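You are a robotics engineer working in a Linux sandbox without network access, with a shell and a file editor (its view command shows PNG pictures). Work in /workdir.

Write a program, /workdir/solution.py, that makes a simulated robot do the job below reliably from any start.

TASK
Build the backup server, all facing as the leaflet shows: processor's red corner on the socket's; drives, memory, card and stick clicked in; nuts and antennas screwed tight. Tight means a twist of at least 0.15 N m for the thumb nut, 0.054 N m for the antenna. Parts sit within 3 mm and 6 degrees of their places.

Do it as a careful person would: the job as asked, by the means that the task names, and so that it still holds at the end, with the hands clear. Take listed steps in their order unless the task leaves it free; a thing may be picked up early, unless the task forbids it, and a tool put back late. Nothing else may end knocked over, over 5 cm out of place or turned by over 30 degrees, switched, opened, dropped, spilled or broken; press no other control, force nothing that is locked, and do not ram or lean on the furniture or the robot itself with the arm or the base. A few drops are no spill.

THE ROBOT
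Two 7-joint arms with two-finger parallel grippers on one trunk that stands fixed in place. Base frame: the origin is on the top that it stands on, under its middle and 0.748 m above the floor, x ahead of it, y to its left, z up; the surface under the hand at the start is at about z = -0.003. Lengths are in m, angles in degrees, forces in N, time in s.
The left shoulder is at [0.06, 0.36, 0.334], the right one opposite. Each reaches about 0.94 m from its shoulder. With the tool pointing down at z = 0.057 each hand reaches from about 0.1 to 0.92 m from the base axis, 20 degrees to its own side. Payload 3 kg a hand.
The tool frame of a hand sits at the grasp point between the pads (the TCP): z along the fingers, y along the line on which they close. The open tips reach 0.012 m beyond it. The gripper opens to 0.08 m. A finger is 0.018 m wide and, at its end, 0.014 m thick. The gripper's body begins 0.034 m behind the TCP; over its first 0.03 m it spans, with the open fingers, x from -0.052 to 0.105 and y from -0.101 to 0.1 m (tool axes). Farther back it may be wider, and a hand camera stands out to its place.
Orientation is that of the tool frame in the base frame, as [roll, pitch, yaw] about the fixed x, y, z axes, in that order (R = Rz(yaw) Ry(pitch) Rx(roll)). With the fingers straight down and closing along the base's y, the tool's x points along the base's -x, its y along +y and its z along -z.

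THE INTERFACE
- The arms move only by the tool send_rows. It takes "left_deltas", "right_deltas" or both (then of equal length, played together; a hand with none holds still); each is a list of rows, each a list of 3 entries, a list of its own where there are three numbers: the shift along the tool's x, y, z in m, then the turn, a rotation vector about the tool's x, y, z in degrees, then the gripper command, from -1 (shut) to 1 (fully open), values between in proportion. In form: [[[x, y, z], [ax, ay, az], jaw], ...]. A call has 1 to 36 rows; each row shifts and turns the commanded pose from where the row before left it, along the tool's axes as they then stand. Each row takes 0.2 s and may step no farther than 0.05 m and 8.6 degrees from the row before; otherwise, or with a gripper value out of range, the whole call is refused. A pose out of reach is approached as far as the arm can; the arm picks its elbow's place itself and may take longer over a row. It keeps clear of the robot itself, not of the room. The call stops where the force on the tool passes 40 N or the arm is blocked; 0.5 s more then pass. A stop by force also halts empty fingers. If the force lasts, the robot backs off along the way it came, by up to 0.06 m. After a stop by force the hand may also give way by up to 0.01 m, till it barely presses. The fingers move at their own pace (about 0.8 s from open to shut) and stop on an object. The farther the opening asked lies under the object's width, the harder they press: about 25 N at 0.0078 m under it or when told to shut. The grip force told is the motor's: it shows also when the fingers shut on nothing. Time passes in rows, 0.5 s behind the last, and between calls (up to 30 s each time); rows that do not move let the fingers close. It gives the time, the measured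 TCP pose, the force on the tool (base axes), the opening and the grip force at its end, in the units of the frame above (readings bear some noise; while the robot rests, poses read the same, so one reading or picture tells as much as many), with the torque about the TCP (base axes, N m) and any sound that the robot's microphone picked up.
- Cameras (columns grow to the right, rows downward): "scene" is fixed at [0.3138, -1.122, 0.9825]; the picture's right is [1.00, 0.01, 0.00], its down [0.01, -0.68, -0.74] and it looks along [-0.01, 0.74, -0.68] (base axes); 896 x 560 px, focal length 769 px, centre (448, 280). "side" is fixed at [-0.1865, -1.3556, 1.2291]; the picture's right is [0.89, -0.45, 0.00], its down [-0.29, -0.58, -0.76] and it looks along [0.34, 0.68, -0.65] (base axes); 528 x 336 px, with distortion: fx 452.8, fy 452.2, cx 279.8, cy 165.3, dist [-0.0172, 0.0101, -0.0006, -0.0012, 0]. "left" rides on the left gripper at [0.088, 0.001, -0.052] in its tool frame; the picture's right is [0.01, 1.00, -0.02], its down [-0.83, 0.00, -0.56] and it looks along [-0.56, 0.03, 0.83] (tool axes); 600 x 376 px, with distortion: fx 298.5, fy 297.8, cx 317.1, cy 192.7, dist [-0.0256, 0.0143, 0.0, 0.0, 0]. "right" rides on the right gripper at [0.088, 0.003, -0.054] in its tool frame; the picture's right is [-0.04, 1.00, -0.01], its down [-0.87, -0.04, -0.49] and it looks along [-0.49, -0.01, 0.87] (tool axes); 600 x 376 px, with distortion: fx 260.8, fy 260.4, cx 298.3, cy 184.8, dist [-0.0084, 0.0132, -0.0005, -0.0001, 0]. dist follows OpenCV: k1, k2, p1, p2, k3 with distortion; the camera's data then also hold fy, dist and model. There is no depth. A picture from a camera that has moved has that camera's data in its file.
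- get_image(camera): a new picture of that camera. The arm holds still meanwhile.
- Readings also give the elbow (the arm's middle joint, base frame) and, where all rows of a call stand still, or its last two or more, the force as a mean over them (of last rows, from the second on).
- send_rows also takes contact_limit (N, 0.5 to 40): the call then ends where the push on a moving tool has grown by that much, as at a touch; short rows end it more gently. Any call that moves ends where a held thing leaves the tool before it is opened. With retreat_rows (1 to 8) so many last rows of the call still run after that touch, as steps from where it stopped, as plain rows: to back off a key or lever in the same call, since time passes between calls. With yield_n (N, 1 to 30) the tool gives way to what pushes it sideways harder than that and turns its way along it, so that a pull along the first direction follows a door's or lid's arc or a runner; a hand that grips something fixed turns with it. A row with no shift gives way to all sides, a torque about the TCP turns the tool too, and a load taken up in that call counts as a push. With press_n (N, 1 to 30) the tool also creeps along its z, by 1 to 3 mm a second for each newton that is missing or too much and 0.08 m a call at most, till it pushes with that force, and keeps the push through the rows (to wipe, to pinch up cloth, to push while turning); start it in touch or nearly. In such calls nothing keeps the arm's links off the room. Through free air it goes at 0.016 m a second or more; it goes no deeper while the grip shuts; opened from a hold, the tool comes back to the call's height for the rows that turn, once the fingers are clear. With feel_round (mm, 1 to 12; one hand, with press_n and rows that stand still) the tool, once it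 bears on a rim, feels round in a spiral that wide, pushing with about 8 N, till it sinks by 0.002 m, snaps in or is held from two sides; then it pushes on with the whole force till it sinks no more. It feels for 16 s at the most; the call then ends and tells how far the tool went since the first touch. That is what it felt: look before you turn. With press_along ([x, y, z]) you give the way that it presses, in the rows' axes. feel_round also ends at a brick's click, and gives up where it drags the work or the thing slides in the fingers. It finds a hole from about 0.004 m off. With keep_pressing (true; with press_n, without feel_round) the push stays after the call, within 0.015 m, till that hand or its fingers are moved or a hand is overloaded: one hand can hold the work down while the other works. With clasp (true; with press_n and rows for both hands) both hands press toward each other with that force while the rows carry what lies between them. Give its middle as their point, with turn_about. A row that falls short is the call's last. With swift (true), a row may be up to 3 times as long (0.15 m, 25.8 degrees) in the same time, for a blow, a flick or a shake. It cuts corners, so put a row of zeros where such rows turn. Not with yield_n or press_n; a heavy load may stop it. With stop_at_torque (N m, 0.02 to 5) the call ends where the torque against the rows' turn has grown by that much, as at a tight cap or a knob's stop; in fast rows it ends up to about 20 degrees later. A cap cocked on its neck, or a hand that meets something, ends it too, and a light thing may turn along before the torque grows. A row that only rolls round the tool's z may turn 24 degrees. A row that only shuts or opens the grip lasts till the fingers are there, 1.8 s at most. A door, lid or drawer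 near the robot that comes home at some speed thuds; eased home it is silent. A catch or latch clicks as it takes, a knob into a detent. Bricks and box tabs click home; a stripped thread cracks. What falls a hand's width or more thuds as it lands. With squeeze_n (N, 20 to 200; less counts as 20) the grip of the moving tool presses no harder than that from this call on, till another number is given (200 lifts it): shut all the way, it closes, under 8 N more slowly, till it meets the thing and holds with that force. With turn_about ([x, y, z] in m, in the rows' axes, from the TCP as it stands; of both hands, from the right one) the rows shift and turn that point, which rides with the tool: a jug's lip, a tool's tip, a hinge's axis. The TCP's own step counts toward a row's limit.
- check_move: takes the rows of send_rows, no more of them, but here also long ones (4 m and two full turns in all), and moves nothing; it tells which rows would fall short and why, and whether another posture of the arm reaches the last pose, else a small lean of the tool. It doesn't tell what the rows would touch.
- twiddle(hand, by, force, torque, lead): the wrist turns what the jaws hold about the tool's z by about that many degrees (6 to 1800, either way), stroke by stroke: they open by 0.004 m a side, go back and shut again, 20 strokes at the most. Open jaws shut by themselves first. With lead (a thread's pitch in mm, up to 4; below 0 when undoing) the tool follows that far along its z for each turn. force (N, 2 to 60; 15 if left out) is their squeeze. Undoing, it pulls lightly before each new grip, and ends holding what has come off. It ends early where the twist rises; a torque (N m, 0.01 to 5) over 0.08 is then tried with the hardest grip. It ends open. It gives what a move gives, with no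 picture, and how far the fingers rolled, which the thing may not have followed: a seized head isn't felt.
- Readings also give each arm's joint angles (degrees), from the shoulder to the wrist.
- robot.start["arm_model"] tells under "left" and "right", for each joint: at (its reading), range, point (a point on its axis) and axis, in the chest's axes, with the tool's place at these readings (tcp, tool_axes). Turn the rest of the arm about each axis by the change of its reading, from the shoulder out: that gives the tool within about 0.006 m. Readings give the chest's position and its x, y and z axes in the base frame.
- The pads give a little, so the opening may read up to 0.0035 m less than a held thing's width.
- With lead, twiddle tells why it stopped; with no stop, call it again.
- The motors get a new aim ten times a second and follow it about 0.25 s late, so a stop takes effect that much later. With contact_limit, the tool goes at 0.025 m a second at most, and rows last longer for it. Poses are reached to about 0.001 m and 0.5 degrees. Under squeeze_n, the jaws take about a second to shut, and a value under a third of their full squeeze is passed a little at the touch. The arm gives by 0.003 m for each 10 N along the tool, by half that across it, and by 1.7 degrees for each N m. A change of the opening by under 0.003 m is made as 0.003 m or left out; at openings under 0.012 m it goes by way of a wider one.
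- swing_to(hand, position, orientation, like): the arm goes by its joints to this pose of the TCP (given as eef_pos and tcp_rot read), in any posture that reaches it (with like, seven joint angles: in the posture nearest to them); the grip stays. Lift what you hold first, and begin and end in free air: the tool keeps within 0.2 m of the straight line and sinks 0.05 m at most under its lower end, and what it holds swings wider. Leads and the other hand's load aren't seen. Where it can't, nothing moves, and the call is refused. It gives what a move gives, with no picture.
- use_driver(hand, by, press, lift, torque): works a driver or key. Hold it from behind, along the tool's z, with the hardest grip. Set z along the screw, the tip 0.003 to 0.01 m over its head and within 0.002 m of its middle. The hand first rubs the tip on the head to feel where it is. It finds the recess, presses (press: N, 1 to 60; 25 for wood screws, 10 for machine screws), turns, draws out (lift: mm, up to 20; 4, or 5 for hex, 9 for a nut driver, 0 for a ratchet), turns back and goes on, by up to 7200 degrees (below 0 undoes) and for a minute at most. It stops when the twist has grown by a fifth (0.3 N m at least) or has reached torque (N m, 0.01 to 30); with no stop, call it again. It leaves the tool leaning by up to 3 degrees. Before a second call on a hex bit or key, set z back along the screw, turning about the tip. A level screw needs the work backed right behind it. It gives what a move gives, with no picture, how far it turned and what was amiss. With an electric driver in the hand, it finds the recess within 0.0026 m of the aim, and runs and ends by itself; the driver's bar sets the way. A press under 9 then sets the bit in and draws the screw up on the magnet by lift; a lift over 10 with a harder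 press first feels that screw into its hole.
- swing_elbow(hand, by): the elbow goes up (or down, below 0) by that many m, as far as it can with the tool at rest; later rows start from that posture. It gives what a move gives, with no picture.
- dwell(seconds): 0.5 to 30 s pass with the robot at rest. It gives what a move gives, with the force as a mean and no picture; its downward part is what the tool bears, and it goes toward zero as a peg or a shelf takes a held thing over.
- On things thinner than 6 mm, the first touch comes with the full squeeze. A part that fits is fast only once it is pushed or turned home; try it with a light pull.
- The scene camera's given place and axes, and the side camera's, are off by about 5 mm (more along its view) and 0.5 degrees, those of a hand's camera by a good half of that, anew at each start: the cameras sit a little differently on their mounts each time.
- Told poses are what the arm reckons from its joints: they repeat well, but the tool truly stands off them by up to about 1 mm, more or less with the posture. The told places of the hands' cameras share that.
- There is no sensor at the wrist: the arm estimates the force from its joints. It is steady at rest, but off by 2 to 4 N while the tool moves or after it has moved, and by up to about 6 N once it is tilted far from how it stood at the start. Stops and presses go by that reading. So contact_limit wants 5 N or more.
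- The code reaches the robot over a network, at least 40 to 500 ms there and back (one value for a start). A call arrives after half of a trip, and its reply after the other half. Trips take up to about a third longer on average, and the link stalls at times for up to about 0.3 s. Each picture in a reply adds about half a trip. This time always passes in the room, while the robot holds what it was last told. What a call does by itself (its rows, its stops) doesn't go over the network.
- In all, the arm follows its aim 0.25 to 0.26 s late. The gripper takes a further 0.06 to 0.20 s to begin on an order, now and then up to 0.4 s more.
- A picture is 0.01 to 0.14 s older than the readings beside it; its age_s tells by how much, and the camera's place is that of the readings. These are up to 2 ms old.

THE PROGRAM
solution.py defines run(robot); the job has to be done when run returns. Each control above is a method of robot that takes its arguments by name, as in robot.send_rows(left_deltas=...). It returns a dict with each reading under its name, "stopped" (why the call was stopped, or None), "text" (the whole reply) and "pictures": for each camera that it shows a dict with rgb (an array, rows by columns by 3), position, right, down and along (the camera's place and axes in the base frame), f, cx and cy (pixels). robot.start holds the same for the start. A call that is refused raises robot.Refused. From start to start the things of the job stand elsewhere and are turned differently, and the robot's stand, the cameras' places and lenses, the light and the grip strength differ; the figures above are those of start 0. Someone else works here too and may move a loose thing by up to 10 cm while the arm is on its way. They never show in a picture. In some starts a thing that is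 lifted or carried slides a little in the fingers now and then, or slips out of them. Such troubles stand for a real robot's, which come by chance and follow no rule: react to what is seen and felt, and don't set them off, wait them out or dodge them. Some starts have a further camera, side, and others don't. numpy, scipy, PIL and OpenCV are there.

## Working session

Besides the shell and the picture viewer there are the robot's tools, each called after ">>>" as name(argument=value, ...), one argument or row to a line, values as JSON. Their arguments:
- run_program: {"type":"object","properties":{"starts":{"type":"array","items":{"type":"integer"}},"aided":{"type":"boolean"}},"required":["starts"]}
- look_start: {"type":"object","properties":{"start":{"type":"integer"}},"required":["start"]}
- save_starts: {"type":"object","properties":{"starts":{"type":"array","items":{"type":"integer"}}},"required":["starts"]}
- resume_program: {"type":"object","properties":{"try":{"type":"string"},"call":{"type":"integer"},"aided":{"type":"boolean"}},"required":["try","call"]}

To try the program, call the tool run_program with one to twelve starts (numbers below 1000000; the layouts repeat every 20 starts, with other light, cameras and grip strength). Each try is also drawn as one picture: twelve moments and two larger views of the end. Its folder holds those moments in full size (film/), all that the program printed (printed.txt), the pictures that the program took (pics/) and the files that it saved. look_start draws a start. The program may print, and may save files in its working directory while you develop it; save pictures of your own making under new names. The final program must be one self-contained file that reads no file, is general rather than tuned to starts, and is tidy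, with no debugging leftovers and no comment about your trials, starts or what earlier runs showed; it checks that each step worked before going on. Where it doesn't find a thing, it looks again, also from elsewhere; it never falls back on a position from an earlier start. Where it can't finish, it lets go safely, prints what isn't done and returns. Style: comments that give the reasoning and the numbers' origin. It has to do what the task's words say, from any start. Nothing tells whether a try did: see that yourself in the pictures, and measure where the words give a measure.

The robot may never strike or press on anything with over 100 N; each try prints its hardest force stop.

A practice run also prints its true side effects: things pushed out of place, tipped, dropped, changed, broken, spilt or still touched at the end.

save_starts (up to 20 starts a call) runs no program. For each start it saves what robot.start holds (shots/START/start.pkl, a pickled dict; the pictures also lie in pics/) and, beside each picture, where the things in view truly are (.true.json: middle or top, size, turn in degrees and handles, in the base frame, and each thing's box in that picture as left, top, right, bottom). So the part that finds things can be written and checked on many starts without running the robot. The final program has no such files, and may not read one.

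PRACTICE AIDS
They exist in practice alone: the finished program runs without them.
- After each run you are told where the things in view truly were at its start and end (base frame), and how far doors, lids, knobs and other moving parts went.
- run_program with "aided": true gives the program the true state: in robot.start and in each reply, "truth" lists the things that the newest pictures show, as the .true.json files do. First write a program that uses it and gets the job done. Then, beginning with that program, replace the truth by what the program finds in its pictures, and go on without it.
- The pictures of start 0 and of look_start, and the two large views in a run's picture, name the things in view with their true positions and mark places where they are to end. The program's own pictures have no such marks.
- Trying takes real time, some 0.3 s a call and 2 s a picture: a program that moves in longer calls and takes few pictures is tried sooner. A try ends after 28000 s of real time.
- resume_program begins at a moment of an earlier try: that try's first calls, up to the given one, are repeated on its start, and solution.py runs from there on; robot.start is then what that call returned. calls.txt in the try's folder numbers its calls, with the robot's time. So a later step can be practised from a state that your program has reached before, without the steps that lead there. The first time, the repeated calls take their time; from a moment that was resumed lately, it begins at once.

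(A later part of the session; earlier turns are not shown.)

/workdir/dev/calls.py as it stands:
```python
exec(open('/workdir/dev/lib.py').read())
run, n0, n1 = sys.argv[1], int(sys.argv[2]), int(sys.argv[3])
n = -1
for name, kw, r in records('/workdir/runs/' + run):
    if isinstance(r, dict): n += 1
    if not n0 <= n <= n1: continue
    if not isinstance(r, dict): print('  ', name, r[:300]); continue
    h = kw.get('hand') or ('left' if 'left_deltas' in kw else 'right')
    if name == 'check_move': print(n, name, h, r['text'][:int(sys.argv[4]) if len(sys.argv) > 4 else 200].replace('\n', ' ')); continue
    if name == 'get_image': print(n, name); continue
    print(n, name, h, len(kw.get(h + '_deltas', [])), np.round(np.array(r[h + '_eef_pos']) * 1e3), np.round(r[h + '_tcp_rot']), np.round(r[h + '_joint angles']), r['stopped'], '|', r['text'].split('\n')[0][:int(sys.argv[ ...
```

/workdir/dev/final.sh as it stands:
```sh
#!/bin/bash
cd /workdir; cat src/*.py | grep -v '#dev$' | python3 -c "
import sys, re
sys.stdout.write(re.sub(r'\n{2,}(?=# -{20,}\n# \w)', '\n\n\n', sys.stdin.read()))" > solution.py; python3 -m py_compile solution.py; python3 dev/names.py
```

```bash
cd /workdir && sed -n 1,440p src/60_job.py
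```

```text
# ---------------------------------------------------------------------------------------------
# The job
# ---------------------------------------------------------------------------------------------

CLEAR_HEIGHT = 155          # over the tallest thing (an antenna on the server), wherever it may stand
GENTLE_STEP = 10            # a row's length near things: 50 mm/s, at which a late stop stays under 100 N
SLIDE = 13                  # a part may hang that much lower than it was taken, and still be held
ATTEMPTS = 18


class Job:
    def __init__(self, robot):
        self.arms = [Arm(robot, 'left'), Arm(robot, 'right')]
        self.scene = Scene([arm.shoulder for arm in self.arms])
        self.working = None         # the one arm that is over the table
        self.grip = None            # while a part is in the hand

    # Getting about -----------------------------------------------------------------------------

    def park(self, arm):
        """Take the hand aside, and turn the narrow side of the shoulder to the work."""
        if apart(arm.aim, arm.aside).max() > 5:
            arm.follow(arm.route(arm.aim, arm.aside, arm.aside[2, 3]))
        arm.swing(arm.aside, arm.posture(arm.aside, -45 * arm.side))

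    def use(self, arm):
        """The hands do not keep clear of each other by themselves, so one works at a time."""
        if arm is not self.working:
            if self.working is not None:
                self.park(self.working)
            arm.swing(arm.aside)
            self.working = arm

    def arms_in_turn(self):
        return sorted(self.arms, key=lambda arm: arm is not self.working)

    def moving(self, arm, pose, grip):
        """The hand at that pose, with what it carries."""
        if grip is None:
            return arm.hand(pose, arm.opening)
        return arm.hand(pose, grip.width) + [grip.part.body.at(pose @ inverse(grip.hold))]

    def clear_height(self, arm, pose, grip):
        """The height of the tool at which it and its load pass over everything but the leaflet."""
        return CLEAR_HEIGHT + pose[2, 3] - min(body.bottom for body in self.moving(arm, pose, grip))

    def way(self, arm, start, end, grip=None):
        """The lowest way that keeps 12 mm from everything, or else the one that keeps farthest."""
        def room(pose):
            return self.scene.room(self.moving(arm, pose, grip), grip and grip.part)

        def ways():
            if length((end - start)[:2, 3]) < 120:
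                yield [], arm.route(start, end), []
                lowest = max(start[2, 3], end[2, 3])
            else:
                lowest = max(self.clear_height(arm, pose, grip) for pose in (start, end))
            for height, straight in itertools.product(lowest + np.array([0, 40, 90, 150, 220]), (0, 50)):
                a, b = (shift(z=np.clip(height - pose[2, 3], 0, straight)) @ pose for pose in (start, end))
                yield [a] * bool(straight), arm.route(a, b, height), [end] * bool(straight)

        tried, enough = [], min(12, room(start) - 0.5, room(end) - 0.5)
        for up, across, down in ways():
            tried.append((up + across + down, min(map(room, across))))
            if tried[-1][1] > enough:
                break
        if best(tried)[1] < min(enough, 5): log('  TIGHT WAY', round(best(tried)[1], 1), round(enough, 1)) #dev
        return best(tried)[0]

    def go(self, arm, pose, step=ROW_SHIFT):
        self.use(arm)
        arm.move(self.way(arm, arm.aim, pose, self.grip), step)

    def untwist(self, onwards=None):
        """Swing into the plain posture, and on to over a further pose, high enough for the 50 mm that a swing may sink.

        Led by rows towards its shoulder or away from it, an arm twists, and from there it does not get far.
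        Right beside the shoulder there is no room to swing, so from there the hand goes outwards, too.
        """
        arm, twisted = self.working, abs(self.working.joints[2]) > 50 or abs(self.working.joints[4]) > 70
        for farther, more in itertools.product((0, 60, 110), (50, 120, 190)) if twisted or onwards is not None else ():
            height = self.clear_height(arm, arm.aim, self.grip) + more
            here, there = (arm.raised(pose, height, farther) for pose in (arm.aim, arm.aim if onwards is None else onwards))
            if all(self.scene.room(self.moving(arm, pose, self.grip), self.grip and self.grip.part) > 40
                   for pose in arm.route(here, there)[::-2]):
                before = np.round(arm.joints) #dev
                arm.follow(self.way(arm, arm.aim, here, self.grip), 3 * GENTLE_STEP)
                got = arm.pose[2, 3] - here[2, 3] #dev
                if twisted and not arm.swing(here) and arm.pose[2, 3] > CLEAR_HEIGHT:
                    arm.swing(arm.pose)                         # it is caught at the trunk on its way up
                if onwards is not None:
                    arm.swing(there)
                log('  untwist', farther, more, round(got), before, np.round(arm.joints), quiet=abs(arm.joints[2]) < 50 and not farther) #dev
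                return
        if twisted or onwards is not None: log('  NO UNTWIST', twisted, arm.pose[:3, 3].round()) #dev

    def look_from(self, arm, poses):
        """A list with the picture from the first of the poses that is free and in reach, if any is."""
        self.use(arm)
        free = (pose for pose in poses if abs(arm.twist(pose)) < 155
                and self.scene.room(self.moving(arm, pose, self.grip), self.grip and self.grip.part) > 18)
        for pose in itertools.islice(free, 10):
            way = self.way(arm, arm.aim, pose, self.grip)
            if arm.reaches(way):
                arm.follow(way)
                return [self.look(arm)]
        log('  no viewpoint') #dev
        return []

    # Looking -----------------------------------------------------------------------------------

    def look(self, arm):
        view = arm.look()
        if self.grip is not None:
            self.grip.part.body = self.grip.part.body.at(arm.pose @ inverse(self.grip.hold))
            view.load = [self.grip.part.body]
        return view

    def sweep(self, arm, xs, ys):
        """Pictures from over a grid of places; higher ahead, where the leaflet stands 260 mm tall."""
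        places = [(x, y) for row, y in enumerate(ys) for x in xs[::-1 if row % 2 else 1]]
        return [view for x, y in places for view in self.look_from(
            arm, (arm.viewpoint(np.array([x, y, max(340, 200 + 0.45 * x)]), 0, 0, (380 - x) / 20 - more)
                  for more in (0, 15, 30)))]

    def sweep_table(self):
        return [view for arm in self.arms_in_turn()
                for view in self.sweep(arm, (230, 370, 490), arm.side * np.array([440, 270, 100]))]

    def views_round(self, arm, middle, nearer=0):
        """Pictures of a place from above and from all round it."""
        bearing, views = np.degrees(np.arctan2(*(middle - arm.shoulder)[1::-1])), []
        for twist, slant, distance in ((0, 0, 280), (75, 20, 260), (-10, 38, 240), (-90, 20, 260), (-175, 40, 240)):
            views += self.look_from(arm, (arm.viewpoint(middle, distance - nearer + more, bearing + arm.side * twist,
                                                        slant + (30 - slant) * more / 100) for more in (0, 40, 80)))
        return views

    def survey(self):
        """Find the server, measure the cameras' mounts on it, and find the parts."""
        scene = self.scene
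        views = self.sweep_table()
        scene.server = find_server(views)
        leaflet = find_leaflet(views, scene.server.pose[2, 3])
        scene.fixed.append(leaflet.at(shift(x=-5) @ leaflet.pose))      # it is known no better than that
        near = [view for arm in self.arms_in_turn() for view in self.views_round(arm, scene.server.middle)]
        around = near + [view for view in views if view.sees(scene.server.corners).mean() > 0.9]
        # A picture that is first laid on the wrong edges comes right once the others have shown the mounts' errors.
        for ways in (leeway(4, 8, 0.3, 1.5), leeway(4, 4, 0.2, 1), leeway(2, 2, 0.1, 0.4)):
            scene.server = calibrate(scene.server, around, ways)
        scene.table = scene.server.pose[2, 3]
        balance(scene.server, around)
        log('server', six(scene.server.pose), scene.server.scale, len(around), 'leaflet', six(leaflet.pose)); dump_cal(self) #dev
        scene.ground, scene.first_server = find_ground(views, scene.server), scene.server
        scene.find_parts(views)
        scene.first_backdrops = [scene.backdrop(view) for view in views + near]
        for part in scene.parts:
            if part.body is None:                               # best now, before emptied holders add to the clutter
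                body, merit = self.likeliest(part, views, WORK_AREA)
                part.body = body if merit > WEAK else None
        for view in views + near:
            del view.rgb                                        # the backdrop keeps enough of it

    def likeliest(self, part, views, area):
        """A lost part as (body, merit). Where the pictures leave a doubt, look at the likeliest places from nearer."""
        scene, kind, asked = self.scene, part.kind, []
        of_server = sorted(views, key=lambda view: view.sees(scene.server.corners).mean())[-4:]
        if views and of_server[-1].sees(scene.server.corners).mean() > 0.5 and not self.track_server(of_server):
            self.find_server_again(self.working)
        dump_case(self, part, views, area) #dev
        found = scene.search_anew(part, views, area)
        hints = [(body.middle, merit) for body, merit in found]
        if part.was_lost:
            hints.append((np.r_[part.last_seen[:2], scene.table + HOLDER_TOP], 0.45))
        for place, merit in sorted(hints, key=lambda hint: -hint[1]):
            if best(found)[1] > min(SURE, merit + 0.25) or len(asked) == (3 if part.was_lost else 8):
                break
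            if all(length(place - other) > 50 for other in asked):
                log('  closer', round(merit, 2), place.round()) #dev
                asked.append(place)
                near = self.views_round(self.arms[int(place[1] < 0)], place, 50)
                shown = near + sorted(views, key=lambda view: length(view.eye - place))[:6 - len(near)]
                dump_case(self, part, shown, area_round(place, kind.shape.radius + 50)) #dev
                found = [pair for pair in found if length(pair[0].middle - place) > 30]
                found += scene.search_anew(part, shown, area_round(place, kind.shape.radius + 50))
                views = views + near
        body, merit = best(found)
        log('  found', kind.name, round(merit, 2), body and (np.array(body.note), six(body.pose), true_error(part, body))) #dev
        return body and faced(kind, body, views, scene.bodies(), True), merit

    def look_again(self, part):
        """Look for a part round the place where it was last, and then over the whole table."""
        found = []
        if part.was_lost:
            x, y = np.clip(part.last_seen[0], 260, 440), part.last_seen[1]
            views = self.sweep(self.arms[int(y < 0)], (x - 70, x + 70), (y - 90, y, y + 90))
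            found.append(self.likeliest(part, views, area_round(part.last_seen, 220)))
        if best(found)[1] < LIKELY:
            found.append(self.likeliest(part, self.sweep_table(), WORK_AREA))
        if best(found)[1] < WEAK:
            raise Trouble('it is nowhere to be seen')
        part.body = best(found)[0]
        self.scene.note_seat(part)
        if part.seat is not None: log('  SEAT') #dev

    def close_views(self, grip, leaving=False):
        """Two near pictures of a part: one from about where the grip comes, one at a wide angle to it."""
        arm, tool, views = grip.arm, grip.tool, []
        arm.opening = WIDEST
        aims = [tool, arm.eased(tool_pose(tool[:3, 3], heading_of(tool)), 0.8)]
        aims = aims[:1] if apart(*aims)[1] < 4 else aims
        for angles in [(80, -80, 55, -55, 115, -115), (0, 20, -20, 180)][::-1 if leaving else 1]:
            poses = [(0.5 * back + 0.4 * abs(abs(angle) - angles[0]), aim @ turn(z=angle) @ shift(z=-back))
                     for aim in aims for angle in angles for back in (65, 100, 135, 175)]
            poses.sort(key=lambda pair: pair[0] + arm.effort(pair[1]))
            views += self.look_from(arm, (pose for _, pose in poses))
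        return self.broadside_views(grip, views) + views

    def broadside_views(self, grip, views):
        """A further picture of a plate's face, if those given do not tell its front from its back."""
        arm, kind, body, others = grip.arm, grip.part.kind, grip.part.body, self.scene.bodies(grip.part)
        if kind not in (CARD, DRIVE) or lean_of(body.pose) > 20 or self.scene.other_hand or abs(
                front_shown(kind, body, views, others) - front_shown(kind, body.spun(180), views, others)) > 0.2:
            return []
        log('  broadside', quiet=True) #dev
        poses = [arm.viewpoint(body.world(kind.front[0]).mean(0), distance, yaw_of(body.pose) + side + aside, slant)
                 for distance in (190, 260) for side in (90, -90) for aside in (0, 30, -30) for slant in (35, 45)]
        return self.look_from(arm, sorted(poses, key=arm.effort))

    def track_server(self, views):
        """Follow the server's small shifts. False if the last picture does not show it where it was."""
        scene, held = self.scene, self.grip and self.grip.part
        if not views:
            return False
        before, fits = scene.server.at(shift(z=scene.table - scene.server.pose[2, 3]) @ scene.server.pose), []
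        for doubt in (0.3, 1.5):
            scene.put_server(before)
            scene.put_server(fit(before, views, leeway(doubt, 0.1, 0, 0.4 * doubt), scene.bodies(before, held), 150)[0])
            leap = length(scene.server.corners - before.corners).max() > 2      # less likely than a false fit
            fits.append((scene.server, scene.support(views[-1], held) - 0.08 * leap))
        server, score = best(fits)
        log('  server', len(views), six(inverse(before.pose) @ server.pose), [round(f[1], 2) for f in fits], quiet=score > .42 and apart(before.pose, server.pose).max() < 1.5) #dev
        scene.put_server(server if score > 0.35 else before)
        return score > 0.35

    def find_server_again(self, arm):
        scene = self.scene
        x, y = np.clip(scene.server.middle[0], 280, 400), scene.server.middle[1]
        views = self.sweep(arm, (x - 70, x + 70), (y - 110, y + 110, y))
        server = scene.server.at(find_server(views).pose)
        server.pose[2, 3] = scene.table
        fits = []
        for start in (scene.server, server):
            scene.put_server(start)
            fits.append(fit(start, views, leeway(4, 0.1, 0, 2), scene.bodies(start, self.grip and self.grip.part), 200))
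        scene.put_server(best(fits)[0])
        log('  SERVER AGAIN', six(scene.server.pose), [round(f[1], 2) for f in fits]) #dev

    def measure_near(self, part, views):
        """The part as near pictures show it, or None if they do not show it where it was."""
        scene, kind, before = self.scene, part.kind, part.body
        others, area = scene.bodies(part), area_round(before.middle, before.shape.radius + 20)
        (body, score), enough = scene.measure(faced(kind, before, views, others), views, others, 1.2, True), 0.4
        for attitudes in (UPRIGHT, kind.fallen):
            for start, _ in scene.search(kind, views, area, others, attitudes):
                if length(start.middle - before.middle) < 15:
                    other, enough = scene.measure(start, views, others, 1.2, True), 0.27    # its colour is there
                    body, score = other if other[1] > score + 0.02 else (body, score)
            if score > 0.45 and lean_of(before.pose) < 45:
                break
        self.note = round(score, 2), enough, round(lean_of(body.pose)) #dev
        if score * max(scene.credit(kind, body, views, others), 1) < enough:
            return None
        if lean_of(body.pose) < 8:                              # it leans in its slot, and the fingers will right it
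            body = scene.settled(body)
        alike = likenesses(kind, body) + likenesses(kind, body, kind in (CARD, DRIVE, CELL, FAN, PROCESSOR))
        as_planned = min(alike, key=lambda one: apart(one.pose, before.pose)[1])
        return faced(kind, as_planned, views, others, part.was_lost, part.trust)

    def has_left(self, part, views):
        """Whether the pictures show enough of a part's place to tell that it is not there."""
        hiding = self.scene.bodies(part)
        if sum(edges.share.sum() for edges in edges_of(part.body, views, hiding, 1)) < 40:
            return False
        return fit(part.body, views, leeway(2, 5, 1, 3), hiding, 100)[1] < 0.25

    def locate(self, part, views):
        """Measure a part in near pictures. False if it or a neighbour is not where it was."""
        scene, before = self.scene, part.body
        body = self.measure_near(part, views)
        part.body = body or before
        log('  located', len(views), six(inverse(before.pose) @ part.body.pose), *self.note, true_error(part), faced.note if part.kind.front else '', quiet=self.note[0] > .42 and true_error.size < 1.4 and len(views) > 1 and not self.note[2]) #dev
        gone = [other for other in scene.parts if other is not part and other.body and other.seat is None
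                and other.body.gap(before) < 120 and self.has_left(other, views)] + [part] * (body is None)
        for other in gone:
            log('  MOVED', other.kind.name, true_error(other)) #dev
            (other.refute if other is part else other.lose)()
        for other in gone:
            if other.body is None:
                self.look_again(other)
        return not gone and (apart(before.pose, part.body.pose) < (12, 16)).all()

    # Taking a part -----------------------------------------------------------------------------

    def in_reach(self, grip, *onwards):
        """Whether the arm can take the part where it is, and carry it to a further pose of the part."""
        arm = grip.arm
        self.use(arm)
        poses = arm.route(arm.aim, grip.tool, self.clear_height(arm, grip.tool, None))
        for pose in onwards:
            poses += arm.route(grip.tool, pose @ grip.hold, self.clear_height(arm, grip.tool, grip))
        return arm.reaches(poses)

    def takers(self, giving_arm, part, seats):
        arms = [arm for arm in self.arms if arm is not giving_arm]
        grips = sorted(grips_from_top(arms, part, seats, self.scene.server), key=lambda grip: grip.cost)
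        cheapest = {}                                           # of the seats that one hold can go to
        for grip in grips:
            if grip.cost < 170 and grip.hold.tobytes() not in cheapest and fits_at_seat(grip, self.scene):
                cheapest[grip.hold.tobytes()] = grip
        return list(cheapest.values())

    def grip_to_seat(self, arms, part, seats):
        """The easiest grip that takes the part straight to one of the seats, if there is any."""
        scene, beyond = self.scene, set()
        grips = (grip for grip in with_room(grips_from_top(arms, part, seats, scene.server), scene)
                 if (grip.arm, grip.hold.tobytes()) not in beyond and fits_at_seat(grip, scene))
        for grip in itertools.islice(grips, 60):
            log('  option', grip.note, grip.arm.name, 'w', round(grip.width), 'lean', round(180 - lean_of(grip.tool)), 'along', round(grip.hold[0, 3]), quiet=grip.note[0] < 70) #dev
            if not self.in_reach(grip):
                beyond.add((grip.arm, grip.hold.tobytes()))
            elif self.in_reach(grip, scene.server.pose @ grip.seat):
                return grip
        return None

    def grip_to_hand(self, arms, part, seats):
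        """The easiest grip that takes the part to the other hand, if there is any."""
        takers = {arm: self.takers(arm, part, seats) for arm in arms}
        for grip in itertools.islice(with_room(grips_from_above(arms, part), self.scene), 120):
            if any(self.in_reach(grip, pose) for _, pose in meetings(grip, takers[grip.arm])[:2]):
                log('  pick', grip.note, grip.arm.name, 'w', round(grip.width), 'lean', round(180 - lean_of(grip.tool)), six(grip.hold)) #dev
                return grip
        return None

    def grip_to_table(self, arms, part):
        """Any grip at all: the part can be set down in the open, and taken anew there."""
        grips = (grip for source in (grips_from_above, rough_grips)
                 for grip in itertools.islice(with_room(source(arms, part), self.scene), 30))
        grip = next(filter(self.in_reach, grips), None) #dev
        log('  to table', grip and (grip.note, round(grip.width), round(grip.overlap), six(grip.hold))); return grip #dev
        return next(filter(self.in_reach, grips), None)

    def drag(self, part):
        """Draw a part that lies against something away from it, under the shut fingers."""
        if part.seat is not None or any(stands_in(part.body, holder) for holder in self.scene.holders):
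            return
        for arm, tool, way in itertools.islice(drags(self.arms, part, self.scene), 15):
            self.use(arm)
            if arm.reaches(arm.route(arm.aim, tool, self.clear_height(arm, tool, None)) + [shift(*way) @ tool]):
                log('  DRAG', way.round(), round(180 - lean_of(tool)), part.body.middle.round()) #dev
                part.dragged.append(part.body.middle + DRAG * unit(way))
                arm.set_jaws(0)
                self.go(arm, shift(z=HOVER) @ tool, GENTLE_STEP)
                arm.feel_to(shift(z=-3) @ tool, 1.6, 8)
                part.refute()
                arm.lean_on(shift(z=-2) @ arm.pose)             # some 7 N, and less than a card is thick
                arm.follow([shift(*way) @ arm.aim], 4, free=False)
                raise Trouble('it had to be drawn into the open')

    def make_room(self, part):
        """The tall drives may keep the hands off a part. Stand one in a bay, to be clicked in when its turn comes."""
        drives = [other for other in self.scene.parts if other.kind is DRIVE]
        if part.kind is DRIVE or part.body.gap(self.scene.server) < 10 or not any(
                drive.body and drive.seat is None and length(drive.body.middle - part.body.middle) < 200 for drive in drives):
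            return False
        log('  MAKE ROOM') #dev
        self.fill(DRIVE, self.scene.free_places(DRIVE)[-1], loosely=True)
        return True

    def choose(self, part, seats):
        while True:
            if part.body is None:
                self.look_again(part)
            self.untwist()
            if len(part.missed) > 2 * len(part.dragged) + 1:
                self.drag(part)
            arms = self.arms_in_turn()
            grip = self.grip_to_seat(arms, part, seats) if lean_of(part.body.pose) < 50 else None
            if grip is None and part.seat is None:
                if lean_of(part.body.pose) < 8 and self.make_room(part):
                    continue
                grip = self.grip_to_hand(arms, part, seats)
                if grip is None and self.make_room(part):
                    continue
                grip = grip or self.grip_to_table(arms, part)
            if grip is None:
                part.passed_over += 1
                self.drag(part)
                raise Trouble('no hand gets at it')
            part.tried.append((grip.arm, grip.hold))
            return grip

    def approach(self, grip):
        grip.arm.set_jaws(grip.opening)
        self.go(grip.arm, grip.hover, GENTLE_STEP)

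    def close_on(self, grip):
        """From the hover, go over the part and shut the fingers."""
        arm, part = grip.arm, grip.part
        part.missed.append(grip.tips)                           # till it is known to have worked
        arm.feel_to(grip.tool, 4, 15)
        short, back = (arm.pose - grip.tool)[:3, 3], unit((grip.hover - grip.tool)[:3, 3])
        if length(np.cross(short, back)) > 2.5 or short @ back > max(2.5, 0.4 * grip.overlap):
            raise Trouble('the fingers do not get round it')
        if short @ back > 1.5:                                  # one stands on a holder or a mat's edge
            arm.follow([shift(*0.7 * back) @ arm.pose], 2)
        hold = between_pads(inverse(part.body.pose) @ arm.pose, grip.hold)
        if part.seat is not None:
            arm.shut_gently()
        arm.set_jaws(0)
        log('  width', round(arm.width, 1), round(grip.width, 1), arm.reply[arm.name + '_grasp_force'], arm.force, quiet=abs(arm.width - grip.width + 1) < 1.5) #dev
        if not max(grip.width - 5, 0.9) < arm.width < grip.width + 2.5:         # the pads give by up to 3.5 mm
            if (part.seat is not None or part.was_lost) and arm.width < grip.width / 3 and not self.scene.other_hand:
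                part.refute()
            raise Trouble('the fingers did not close on it')
        part.missed.pop()
        part.trust = 0.15
        grip.hold, grip.width, self.grip, arm.heard = hold, arm.width, grip, None

    def lift_out(self):
        """Draw the part out of its holder, twisting it to and fro: if it jammed, the light mat would come along."""
        arm, shape = self.grip.arm, self.grip.part.kind.shape
        twist = min(4.5, np.degrees(0.8 / shape.high[0]))       # its ends move by a little more than the slot's play
        steps = [(0, 0, 0.6 * row, 0, 0, twist * np.sin(row * np.pi / 3)) for row in range(1, 25)] + [(0, 0, 24, 0, 0, 0)]
        arm.move([nudged(arm.aim, np.array(step), self.grip.part.body.middle) for step in steps], 2.5)

    def take_in_seat(self, part, seats):
        grip = self.choose(part, [min(seats, key=lambda seat: apart(seat, part.seat)[1])])
        self.approach(grip)
        if not self.track_server([grip.arm.look()]):
```

```bash
cd /workdir && sed -n 440,860p src/60_job.py; python dev/calls.py 054_start323 126 131
```

```text
        if not self.track_server([grip.arm.look()]):
            self.find_server_again(grip.arm)
        self.approach(grip)
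        self.close_on(grip)

    def take(self, part, seats):
        for _ in range(4):
            grip = self.choose(part, seats)
            if length(grip.arm.wrist(grip.tool)) < NEAREST + 20:
                self.untwist(grip.tool)
            views = self.close_views(grip)
            if not views or self.locate(part, views):
                break
        else:
            raise Trouble('its place stays in doubt')
        self.approach(grip)
        score = fit(part.body, [grip.arm.look()], leeway(0.7, 0.5, 1.5, 1), self.scene.bodies(part))[1]
        log('  pre', round(score, 2), true_error(part), quiet=score > .38 and true_error.size < 1.6) #dev
        if score < 0.3:                                         # someone may have moved it just now
            views = self.close_views(grip)
            if views and not self.locate(part, views):
                raise Trouble('it was moved')
            self.approach(grip)
        self.close_on(grip)
        part.seat = None
        self.lift_out()

    def hand_over(self, seats):
        """Hold the part out to the other hand, which looks at it and takes it by its top."""
        giver, scene = self.grip, self.scene
        part, other = giver.part, self.arms[giver.arm is self.arms[0]]
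        other.swing(other.aside)
        for taker, pose in meetings(giver, self.takers(giver.arm, part, seats))[:12]:
            if all(grip.arm.reaches(grip.arm.route(grip.arm.aim, pose @ grip.hold, MEETING_PLACE[2] + 20))
                   for grip in (giver, taker)):
                break
        else:
            self.park(other)
            self.put_down()
            raise Trouble('no hand gets it to its seat')
        log('  meeting', round(taker.width), six(taker.hold), six(pose)) #dev
        self.go(giver.arm, pose @ giver.hold, 2 * GENTLE_STEP)
        part.body = part.body.at(giver.arm.pose @ inverse(giver.hold))
        self.grip, self.working, scene.other_hand = None, taker.arm, giver.hand(part.body.pose, giver.width)
        try:
            views = self.close_views(taker)
            body, score = fit(part.body, views, leeway_about(giver.tool, part.body, (2, 1, 2, 1, 4, 1)),
                              scene.other_hand, 200)
            log('  offered', len(views), six(inverse(part.body.pose) @ body.pose), round(score, 2), true_error(part, body)) #dev
            if score < 0.25:
                raise Trouble('it is not seen in the fingers')
            part.body = faced(part.kind, body, views, scene.other_hand, True)       # its underside shows only now
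            if apart(part.body.pose, body.pose)[1] > 45:
                turned = inverse(part.body.pose) @ body.pose
                giver.hold, giver.lift = turned @ giver.hold, turned[:3, :3] @ giver.lift
                raise Trouble('it is the other way round')
            self.approach(taker)
            self.close_on(taker)
        finally:
            keeper, leaver = (taker, giver) if self.grip else (giver, taker)
            self.grip, self.working, scene.other_hand = keeper, keeper.arm, []
            leaver.arm.set_jaws(leaver.width + 8)
            leaver.arm.follow([leaver.arm.aim @ shift(z=-PARTING)], GENTLE_STEP)
            self.park(leaver.arm)

    # Putting it in -----------------------------------------------------------------------------

    def over_seat(self, height, beside=(0, 0)):
        """The tool's pose with the part that far over its home."""
        return self.scene.server.pose @ self.grip.seat @ shift(*beside, height) @ self.grip.hold

    def off_seat(self):
        """Where the held part is, seen from its home."""
        return inverse(self.scene.server.pose @ self.grip.seat) @ self.grip.arm.pose @ inverse(self.grip.hold)

    def follow_slide(self, view):
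        """See whether the held part has slid down or swivelled between the pads, and if so allow for it."""
        grip, body, tool = self.grip, self.grip.part.body, self.grip.arm.pose
        if grip.part.kind in (PROCESSOR, CELL) or grip.part.kind.clicks and grip.width < 12:
            return                                              # too little shows; that is left to touch
        view.load, pads = [], tool @ shift(z=TIP - min(grip.overlap, 18) / 2)
        still = fit(body, [view], leeway_about(pads, body, (0.4,) * 6), [self.scene.server])[1]
        slid, score = best(fit(lower, [view], leeway_about(pads, lower, (1, 0.4, 2, 0.3, 5, 0.3)), [self.scene.server], 150)
                           for lower in (body.at(shift(z=-down) @ body.pose) for down in (1, 5, 9, 13)))
        log('  held', round(still, 2), round(score, 2), six(inverse(body.pose) @ slid.pose), true_error(grip.part), quiet=score < still + .12 and true_error.size < 2) #dev
        if score > max(still + 0.15, 0.5):
            grip.part.body, grip.hold = slid, between_pads(inverse(slid.pose) @ tool, grip.hold)
            if not fits_at_seat(grip, self.scene, 0):
                self.put_down()
                raise Trouble('it has slid too far')
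        view.load = [grip.part.body]

    def bring(self, rim):
        """Carry the part over its seat, and see that both are still as they were before going lower."""
        arm, views = self.grip.arm, []
        for height, step in ((CLEAR_HEIGHT - self.grip.seat[2, 3], 3 * GENTLE_STEP), (rim + SLIDE + 4, GENTLE_STEP)):
            self.go(arm, self.over_seat(height), step)
            views.append(self.look(arm))
            self.follow_slide(views[-1])
            if not self.track_server(views):
                before = self.scene.server.pose
                self.find_server_again(arm)
                if apart(before, self.scene.server.pose).max() > 3:
                    raise Trouble('the server is not where it was')
                self.go(arm, self.over_seat(height), step)

    def probe(self, rim, beside):
        """Set the part down lightly, that far beside its seat, and give the height at which it stays."""
        arm, kind = self.grip.arm, self.grip.part.kind
        over = max(self.off_seat()[2, 3], rim + 4)
        arm.move([shift(z=over - self.off_seat()[2, 3]) @ arm.pose, self.over_seat(over, beside)], 4)
        arm.feel_to(self.over_seat(rim - min(kind.mouth + 1, 4.5), beside), 1.6, 14)
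        return self.off_seat()[2, 3]

    def sinks_in(self, height, rim):
        """Whether some 15 N get a plate on from that height: its catch yields by 0.5 to 2 mm, the rim by less."""
        arm, upon = self.grip.arm, self.grip.arm.aim
        for depth in (4, 5):
            arm.press(upon, depth)
        reached = self.off_seat()[2, 3]
        arm.press(upon, 0)
        log('  sunk', round(height - rim, 1), round(height - reached, 1), quiet=height - reached > .9) #dev
        return reached < np.clip(height - 0.45, rim - 2, rim - 1.2)

    def enter(self, tries):
        """Get the part into the mouth of its seat. False if it has not gone in at so many tries.

        The play is some 0.3 mm a side, and camera and arm are good to 0.5 mm. So the part is set down
        lightly, and where it bears on the rim it is lifted and set down a little beside, in the order
        of a sunflower's seeds. Nothing is dragged over the rim.
        """
        grip, kind = self.grip, self.grip.part.kind
        rim = expected = kind.depth * self.scene.server.scale - 0.2
        self.bring(rim)
        centre, beside, seed, probes = np.zeros(2), np.zeros(2), 0, [(rim, 0, 0)]
        notes = [] #dev
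        for count in range(1, tries + 1):
            height = self.probe(rim, beside)
            notes.append(np.r_[self.off_seat()[:2, 3], height - expected].round(1)) #dev
            inside = height < rim - kind.entry
            if kind in (MEMORY, CARD) and height < rim - 0.5:   # their mouths are too shallow to go by the height alone
                inside = self.sinks_in(height, rim)
                rim, probes = (rim, probes) if inside else (height, [(height, 0, 0)])
            if inside or grip.arm.heard == 'snap':
                log('  entered', len(notes), *notes[:-1][:3], notes[-1], quiet=len(notes) < 4) #dev
                grip.hold = shift(*self.off_seat()[:2, 3], rim - expected) @ grip.hold
                grip.part.seat, grip.part.turned = grip.seat, 0
                return True
            probes.append((height, *beside))
            seed = 0 if height > rim + 1.5 else seed + 1
            rim = max(probes[-3:])[0]       # the part may have slid down in the fingers, and it creeps up at each touch
            lowest, *place = min(probes[1:][-3:])
            if kind.entry < rim - lowest < kind.mouth + 1.5:    # as the rim has turned out, that one was in
                centre, seed, probes = np.array(place), 0, probes[-1:]
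            beside = centre + 0.45 * np.sqrt(seed) * np.array([np.cos(2.4 * count), np.sin(2.4 * count)])
        log('  not entered', *notes[:4], true_error(grip.part, grip.part.body.at(grip.arm.pose @ inverse(grip.hold)))) #dev
        return False

    def lower(self, loosely):
        """Lower the part in its seat till it bears.

        It stays over a catch that is not to take yet, or if the hand leans: the touch would bend it aside.
        """
        arm, clicks = self.grip.arm, self.grip.part.kind.clicks
        end = 4 if clicks and loosely else 10 if clicks and lean_of(arm.aim) < 160 else -1.5
        for height, step in ((10, 4), (end, 1.6)):
            if self.off_seat()[2, 3] > height + 2:
                arm.feel_to(shift(z=height - self.off_seat()[2, 3]) @ arm.aim, step, 12)

    def push_home(self):
        """Push no harder than it takes: catches want 5 to 25 N. True if it feels and sounds like home."""
        arm, kind, upon, aside = self.grip.arm, self.grip.part.kind, self.grip.arm.aim, np.zeros(2)
        hardest, stalled, snapped, at_limit = 32 if kind.clicks else 20 if kind is CELL else 0, 0, 0, False
        notes = [] #dev
        for _ in range(40):
            height, force, lag = self.off_seat()[2, 3], arm.force, (arm.pose - arm.aim)[2, 3]
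            snapped = snapped + 1 if arm.heard == 'snap' else 0         # up to 1.5 mm before the part is down
            shaky = snapped > 0 and arm.joints[3] > 155     # with its elbow nearly shut, the arm chatters on a latched part
            home = shaky or snapped > 2 or height < 0.8 and (snapped > 0 or not kind.clicks)
            stalled = stalled + 1 if length(force) > max(hardest, 12) else 0
            notes.append((round(height, 1), round(force[2]))) #dev
            bears = lag > 1.2 and force[2] > 4
            if shaky or bears and (home or not hardest) or stalled > 3 or at_limit or height < -5:  # or the fingers slide
                break
            aside = np.clip(aside + 0.1 * (force[:2] - force[:2].clip(-2, 2)), -0.7, 0.7)   # as the seat guides it
            at_limit = arm.press(shift(*aside) @ upon, lag + (not stalled))                 # a mm more is 3 to 6 N
        log('  pushed', len(notes), *notes[:-1][-2:], notes[-1], force[:2], six(self.off_seat()), arm.heard, 'lean', round(180 - lean_of(upon)), quiet=len(notes) < 20 and abs(height) < 1.2) #dev
        arm.press(shift(*aside) @ upon, 0.3)
        return home and abs(height) < 1.5 and kind is not PROCESSOR     # its socket is too shallow to go by feel

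    def widest_stroke(self):
        """The pose from which the wrist has room for the widest stroke round the screwed part, and its angle."""
        arm, grip = self.grip.arm, self.grip
        now = arm.twist(arm.aim)
        for first, angle in [*((first, 180) for first in (90, 130, 50)),
                             *((first, 90) for first in (45, 90, 0, 135, -45)), (now + 20, 40)]:
            twists = np.r_[np.linspace(now, first, 12), np.linspace(first, first - angle, 12)]
            poses = [arm.aim @ turn(z=now - twist) for twist in twists]
            if all(self.scene.room(arm.hand(pose, grip.width + 9), grip.part) > 2 for pose in poses) and arm.reaches(poses):
                break
        log('  stroke', round(first), angle, round(now), quiet=angle == 180) #dev
        return poses[11], angle

    def wind_back(self, start, opening):
        """Each stroke starts from the same place, or the light server would be walked over the table."""
        arm = self.grip.arm
        arm.set_jaws(opening)
        arm.roll(arm.twist(arm.aim) - arm.twist(start))
        arm.move([shift(z=(arm.aim - start)[2, 3] - min(self.off_seat()[2, 3] + 1, 0)) @ start])

    def run_down(self, start, angle):
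        """Screw the part on till it is 1 mm short of bearing. The height at which it rests tells the thread's length."""
        arm, part = self.grip.arm, self.grip.part
        if not part.turned:
            part.thread = np.clip((self.off_seat()[2, 3] - 1) / PITCH * 360, *part.kind.thread)
        while part.turned + angle / 2 < part.thread:
            self.wind_back(start, self.grip.width + 9 if part.turned else 0)    # held till its thread has caught
            arm.shut_gently()
            if arm.width < self.grip.width / 2:
                raise Trouble('it has left its thread')
            arm.roll(angle, PITCH)
            part.turned += angle
        show(self, 'run down') #dev

    def tighten(self, start, angle):
        """Turn on till the twist has twice reached two thirds more than asked for: the arm only estimates it.

        True if the part first ran on freely and got down, as it does on a thread that has been met squarely.
        """
        arm, asked = self.grip.arm, self.grip.part.kind.tight
        torque, reached, rolled = asked * 5 / 3, 0, 0
        while rolled < 3000 and torque > 1.1 * asked:
            self.wind_back(start, self.grip.width + 9)
            arm.bend_wrist()
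            arm.shut_gently()
            arm.set_jaws(0)
            stopped = arm.call('twiddle', hand=arm.name, by=min(angle, 120), force=60, lead=PITCH, torque=torque)
            show(self, 'twiddle') #dev
            if not stopped:
                reached, rolled = 0, rolled + min(angle, 120)
            elif 'torque asked for' in stopped:
                reached += 1
            elif 'slip' in stopped:                             # a weak grip does not get that far
                torque *= 0.9
            else:
                raise Trouble(stopped)
            if reached == 2:
                return rolled > 0 and self.off_seat()[2, 3] < 2
        raise Trouble('it did not come tight')

    def let_go(self):
        grip, arm, part = self.grip, self.grip.arm, self.grip.part
        part.body = part.body.at(arm.pose @ inverse(grip.hold))
        if part.seat is not None:
            part.seat = grip.seat @ shift(z=max(self.off_seat()[2, 3], 0))
            self.scene.put_server(self.scene.server)
        self.grip = None
        arm.set_jaws(grip.width + 6)
        arm.rise(length(grip.lift) + 25)

    def inspect(self, grip):
        """See from two sides how the part sits. True if it is inside the task's 3 mm and 6 degrees."""
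        part, scene, kind = grip.part, self.scene, grip.part.kind
        views = self.close_views(grip, leaving=True)
        if not self.track_server(views):
            self.find_server_again(grip.arm)
            views = self.close_views(grip)
        home, others = part.body.at(scene.server.pose @ grip.seat), scene.bodies(part)
        snapped = grip.arm.heard == 'snap'                      # which it does only if it faces the right way
        starts = [home, part.body, home.at(shift(z=kind.depth) @ home.pose)]
        starts = starts[:2] if snapped else [faced(kind, body, views, others, part.was_lost, part.trust) for body in starts]
        close, loose = (best(fit(body, views, ways, others) for body in starts)
                        for ways in (leeway(0.4, 0.4, 0.3, 0.5), leeway(1, 2, 2, 1)))
        seen, score = loose if loose[1] > close[1] + 0.08 else close      # a loose fit always finds a little more
        off, angle = seen.middle - home.middle, lean_of(seen.pose) if kind.tight else apart(seen.pose, home.pose)[1]
        log('  seated', off.round(1), round(angle, 1), round(score, 2), 'true', true_error(part, home), quiet=length(off) < 1.2 and angle < 2 and score > .4 and true_error.size < 1.5) #dev
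        is_home = length(off) < 2.5 and angle < (6 if kind.clicks else 4.5)     # a plate leans by its slot's play
        cocked = kind.clicks and not snapped and abs(seen.pose[2, 0]) * kind.shape.high[0] > 1.5    # an end rides on the rim
        half_in = (kind.clicks or kind.tight) and length(off[:2]) < 3 and off[2] < kind.depth - kind.entry and angle < 20
        if score * max(scene.credit(kind, seen, views, others), 1) < max(0.48 - 0.06 * part.doubted - snapped, 0.25):
            part.doubted += 1                       # if it is found there again, it is just hard to see
            part.lose()
        elif (is_home or half_in) and not cocked:
            part.seat = grip.seat @ shift(z=max(off[2], 0))
            scene.put_server(scene.server)
            return is_home
        else:
            part.body, part.seat = seen, None       # it is lifted and set in anew
        return False

    def put_down(self):
        """Set the held part down level in the open, turned so that the hand has room."""
        scene, grip, arm = self.scene, self.grip, self.grip.arm
        body = scene.settled(grip.part.body.at(tool_pose((0, 0, 500)) @ inverse(grip.hold)))
        for _ in range(3):
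            step = np.r_[scene.open_place(arm.shoulder, grip.part) - body.middle[:2], scene.table - body.bottom]
            body = body.at(shift(*step) @ body.pose)
            log('  open place', body.middle.round()) #dev
            tools = sorted((body.spun(angle).pose @ grip.hold for angle in range(0, 360, 30)), key=lambda tool: arm.effort(tool)
                           - 10 * min(scene.room(self.moving(arm, shift(z=MAT) @ tool, grip), grip.part), 10))
            for tool in tools[:5]:
                over = shift(z=HOLDER_TOP + 5) @ tool
                if arm.reaches(self.way(arm, arm.aim, over, grip) + [tool]):
                    self.go(arm, over, GENTLE_STEP)
                    arm.feel_to(shift(z=-2) @ tool, 1.6, 10)
                    return self.let_go()
            self.untwist()
        raise Trouble('there is no place to set it down')

    # The whole ---------------------------------------------------------------------------------

    def install(self, part, seats, loosely):
        if part.body is None:
            self.look_again(part)
        again = part.seat is not None
        if self.grip is None:
            (self.take_in_seat if again else self.take)(part, seats)
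        if not again:
            self.untwist()
            if self.grip.seat is None:
                self.hand_over(seats)
            if not any(map(self.enter, (10, 14, 22))):          # these cover 1.4 to 2.1 mm round the aim
                self.put_down()
                raise Trouble('it does not enter its seat')
        grip, kind = self.grip, part.kind
        self.lower(loosely)
        if kind.tight and lean_of(grip.arm.aim) < 178.5:        # it waits on its post for an upright hand
            self.let_go()
            return self.install(part, seats, loosely)
        if kind.tight:
            self.push_home()
            stroke = self.widest_stroke()
            self.run_down(*stroke)
            sure = loosely or self.tighten(*stroke)
        else:
            sure = loosely or self.push_home()
        self.let_go()
        if not sure and not (self.inspect(grip) and (again or grip.arm.heard == 'snap' or not kind.clicks)):
            raise Trouble('it is not home')
        if grip.arm.heard == 'pop':
            raise Trouble('its catch has let go again')
        if not loosely:
            part.seat, part.home = grip.seat, True
            self.scene.put_server(self.scene.server)

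    def recover(self):
        """After a trouble, get the hand into free air and find out what has become of its part."""
        arm, grip = self.working, self.grip
        if arm is None:
            return
        arm.follow([arm.pose])
        if grip is not None and grip.part.seat is None and arm.width < grip.width / 2:
            grip.part.body, self.grip = grip.part.body.at(arm.pose @ inverse(grip.hold)), None
            grip.part.lose()
        if self.grip is not None and grip.part.seat is not None:
            self.let_go()
            self.inspect(grip)
        elif arm.aim[2, 3] < CLEAR_HEIGHT:
            if self.grip is None:
                arm.set_jaws(max(arm.opening, arm.width + 6))
            arm.rise(40)

    def fill(self, kind, place, loosely=False):
        """Get a part of that kind home at the place. The one nearest to the robot goes first, while there is room."""
        scene, part, held = self.scene, None, 0
        seats = [scene.seat(kind, place, angle) for angle in range(0, 360, kind.period)]
        for attempt in range(ATTEMPTS):
            try:
                if attempt:
                    self.recover()
                    held = held + 1 if self.grip else 0
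                    if held == 2 or held and self.grip.part is not part:
                        self.put_down()
                free = [other for other in scene.parts if other.kind is kind and (other.seat is None or other.sits_at(place))]
                part = min(free, key=lambda other: (other.seat is None, other.passed_over, other is not part,
                                                    other.body.middle[0] if other.body else 0))
                log('==', kind.name, part.body and part.body.middle.round(), '%ds' % REC.t) #dev
                return self.install(part, seats, loosely)
            except Trouble as trouble:
                print(f'{kind.name}: {trouble}')
                log('  TROUBLE', str(trouble)[:80]) #dev
            except Exception: log(__import__('traceback').format_exc()[-700:]); break #dev
        raise Trouble(f'the {kind.name} is not home after {ATTEMPTS} attempts')

    def build(self):
        """Do the leaflet's steps in their order."""
        for arm in self.arms:
            arm.follow([shift(z=max(340 - arm.aim[2, 3], 0)) @ arm.aim])
        for arm in sorted(self.arms, key=lambda arm: -arm.side * arm.aim[1, 3]):
            self.park(arm)
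        self.survey()
        for kind in LEAFLET_ORDER:
            if kind is NUT:         # the fan overhangs the fins: one nut alone, once tight, would lever it up
                self.fill(kind, kind.places[-1], loosely=True)
            for place in kind.places:
                try: self.fill(kind, place); continue #dev
                except Trouble as trouble: log('GIVEN UP', trouble); self.leave_off(); continue #dev
                self.fill(kind, place)

    def leave_off(self):
        """Set down what is still in the hand, and take the hand away."""
        for step in (self.recover, lambda: self.grip and self.put_down(),
                     lambda: self.working and self.park(self.working)):
            try:
                step()
            except Trouble as trouble:
                print('While leaving off:', trouble)


def run(robot):
    robot = start_log(robot) #dev
    job = Job(robot)
    try:
        job.build()
    except Exception as trouble:        # whatever it is, the hands must not stay in the work
        print('Stopped:', repr(trouble))
    job.leave_off()
    left = [part.kind.name for part in job.scene.parts if not part.home]
    print('Not done: ' + ', '.join(left) if left else 'The server is built.')
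126 send_rows right 13 [209. -66.  29.] [-180.    5.  -26.] [ 41.  15.  19. 166.   1.   0. -96.] None | time: 194.5
127 send_rows right 4 [209. -66.  34.] [-180.    5.  -26.] [ 38.  14.  21. 166.   1.   1. -96.] None | time: 195.9
128 send_rows right 6 [209. -66.  27.] [-180.    5.  -26.] [ 40.  16.  19. 165.   0.  -0. -96.] None | time: 197.6
129 send_rows right 2 [209. -66.  26.] [-180.    5.  -26.] [ 40.  16.  19. 165.   0.  -0. -96.] stopped in row 2 (right hand): the force on the tool passed its limit at 78 N (the readings are from after the stop); the commanded pose is now the measured one | time: 198.8
130 send_rows right 2 [209. -66.  26.] [-180.    5.  -26.] [ 40.  16.  19. 165.   0.   0. -96.] None | time: 199.8
131 send_rows right 1 [209. -66.  26.] [-180.    5.  -26.] [ 40.  16.  19. 165.   0.  -0. -96.] None | time: 200.9
```

```bash
cd /workdir && bash dev/final.sh && cp solution.py /tmp/final_v16.py && wc solution.py && grep -n "log(\|#dev\|open(\|REC\|truth\|true_error\|show(" solution.py | head; sed -n 1,20p solution.py
```

```text
unused []
attrs {'sum'}
unused methods []
  2474  16563 133672 solution.py
475:        return np.maximum(np.log(rgb / np.float32(self.mount.white + 8)) @ np.float32(COLOURS[colour]), -1)
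876:            change = np.log((now + 0.1) / (shade[:, None] * then + 0.1))
915:            tint += list(np.log(one.colour[zone] + 0.06) @ COLOURS[kind.colour])
1650:        return np.log(5 + np.min([other.distance(around + way) for other in things], axis=0).clip(0)).mean() - barred
"""Build the backup server in the order of its leaflet.

The hand cameras survey the table. Colour proposes where a thing is, and a model of its edges, fitted
to several pictures, gives its pose; the server serves to measure how the cameras sit on the hands.
Each part is measured again from near, taken so that it will face as the leaflet shows, felt into the
mouth of its seat, and then pushed till it clicks or screwed on till the twist is reached. Depth, sound,
twist or a closer look tell whether that worked. What has been moved or has fallen is looked for again,
and passed from hand to hand if it has to be stood up.
"""

import itertools
from dataclasses import dataclass, replace

import cv2
import numpy as np
from scipy.ndimage import gaussian_filter, maximum_filter
from scipy.spatial.transform import Rotation


# ---------------------------------------------------------------------------------------------
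```

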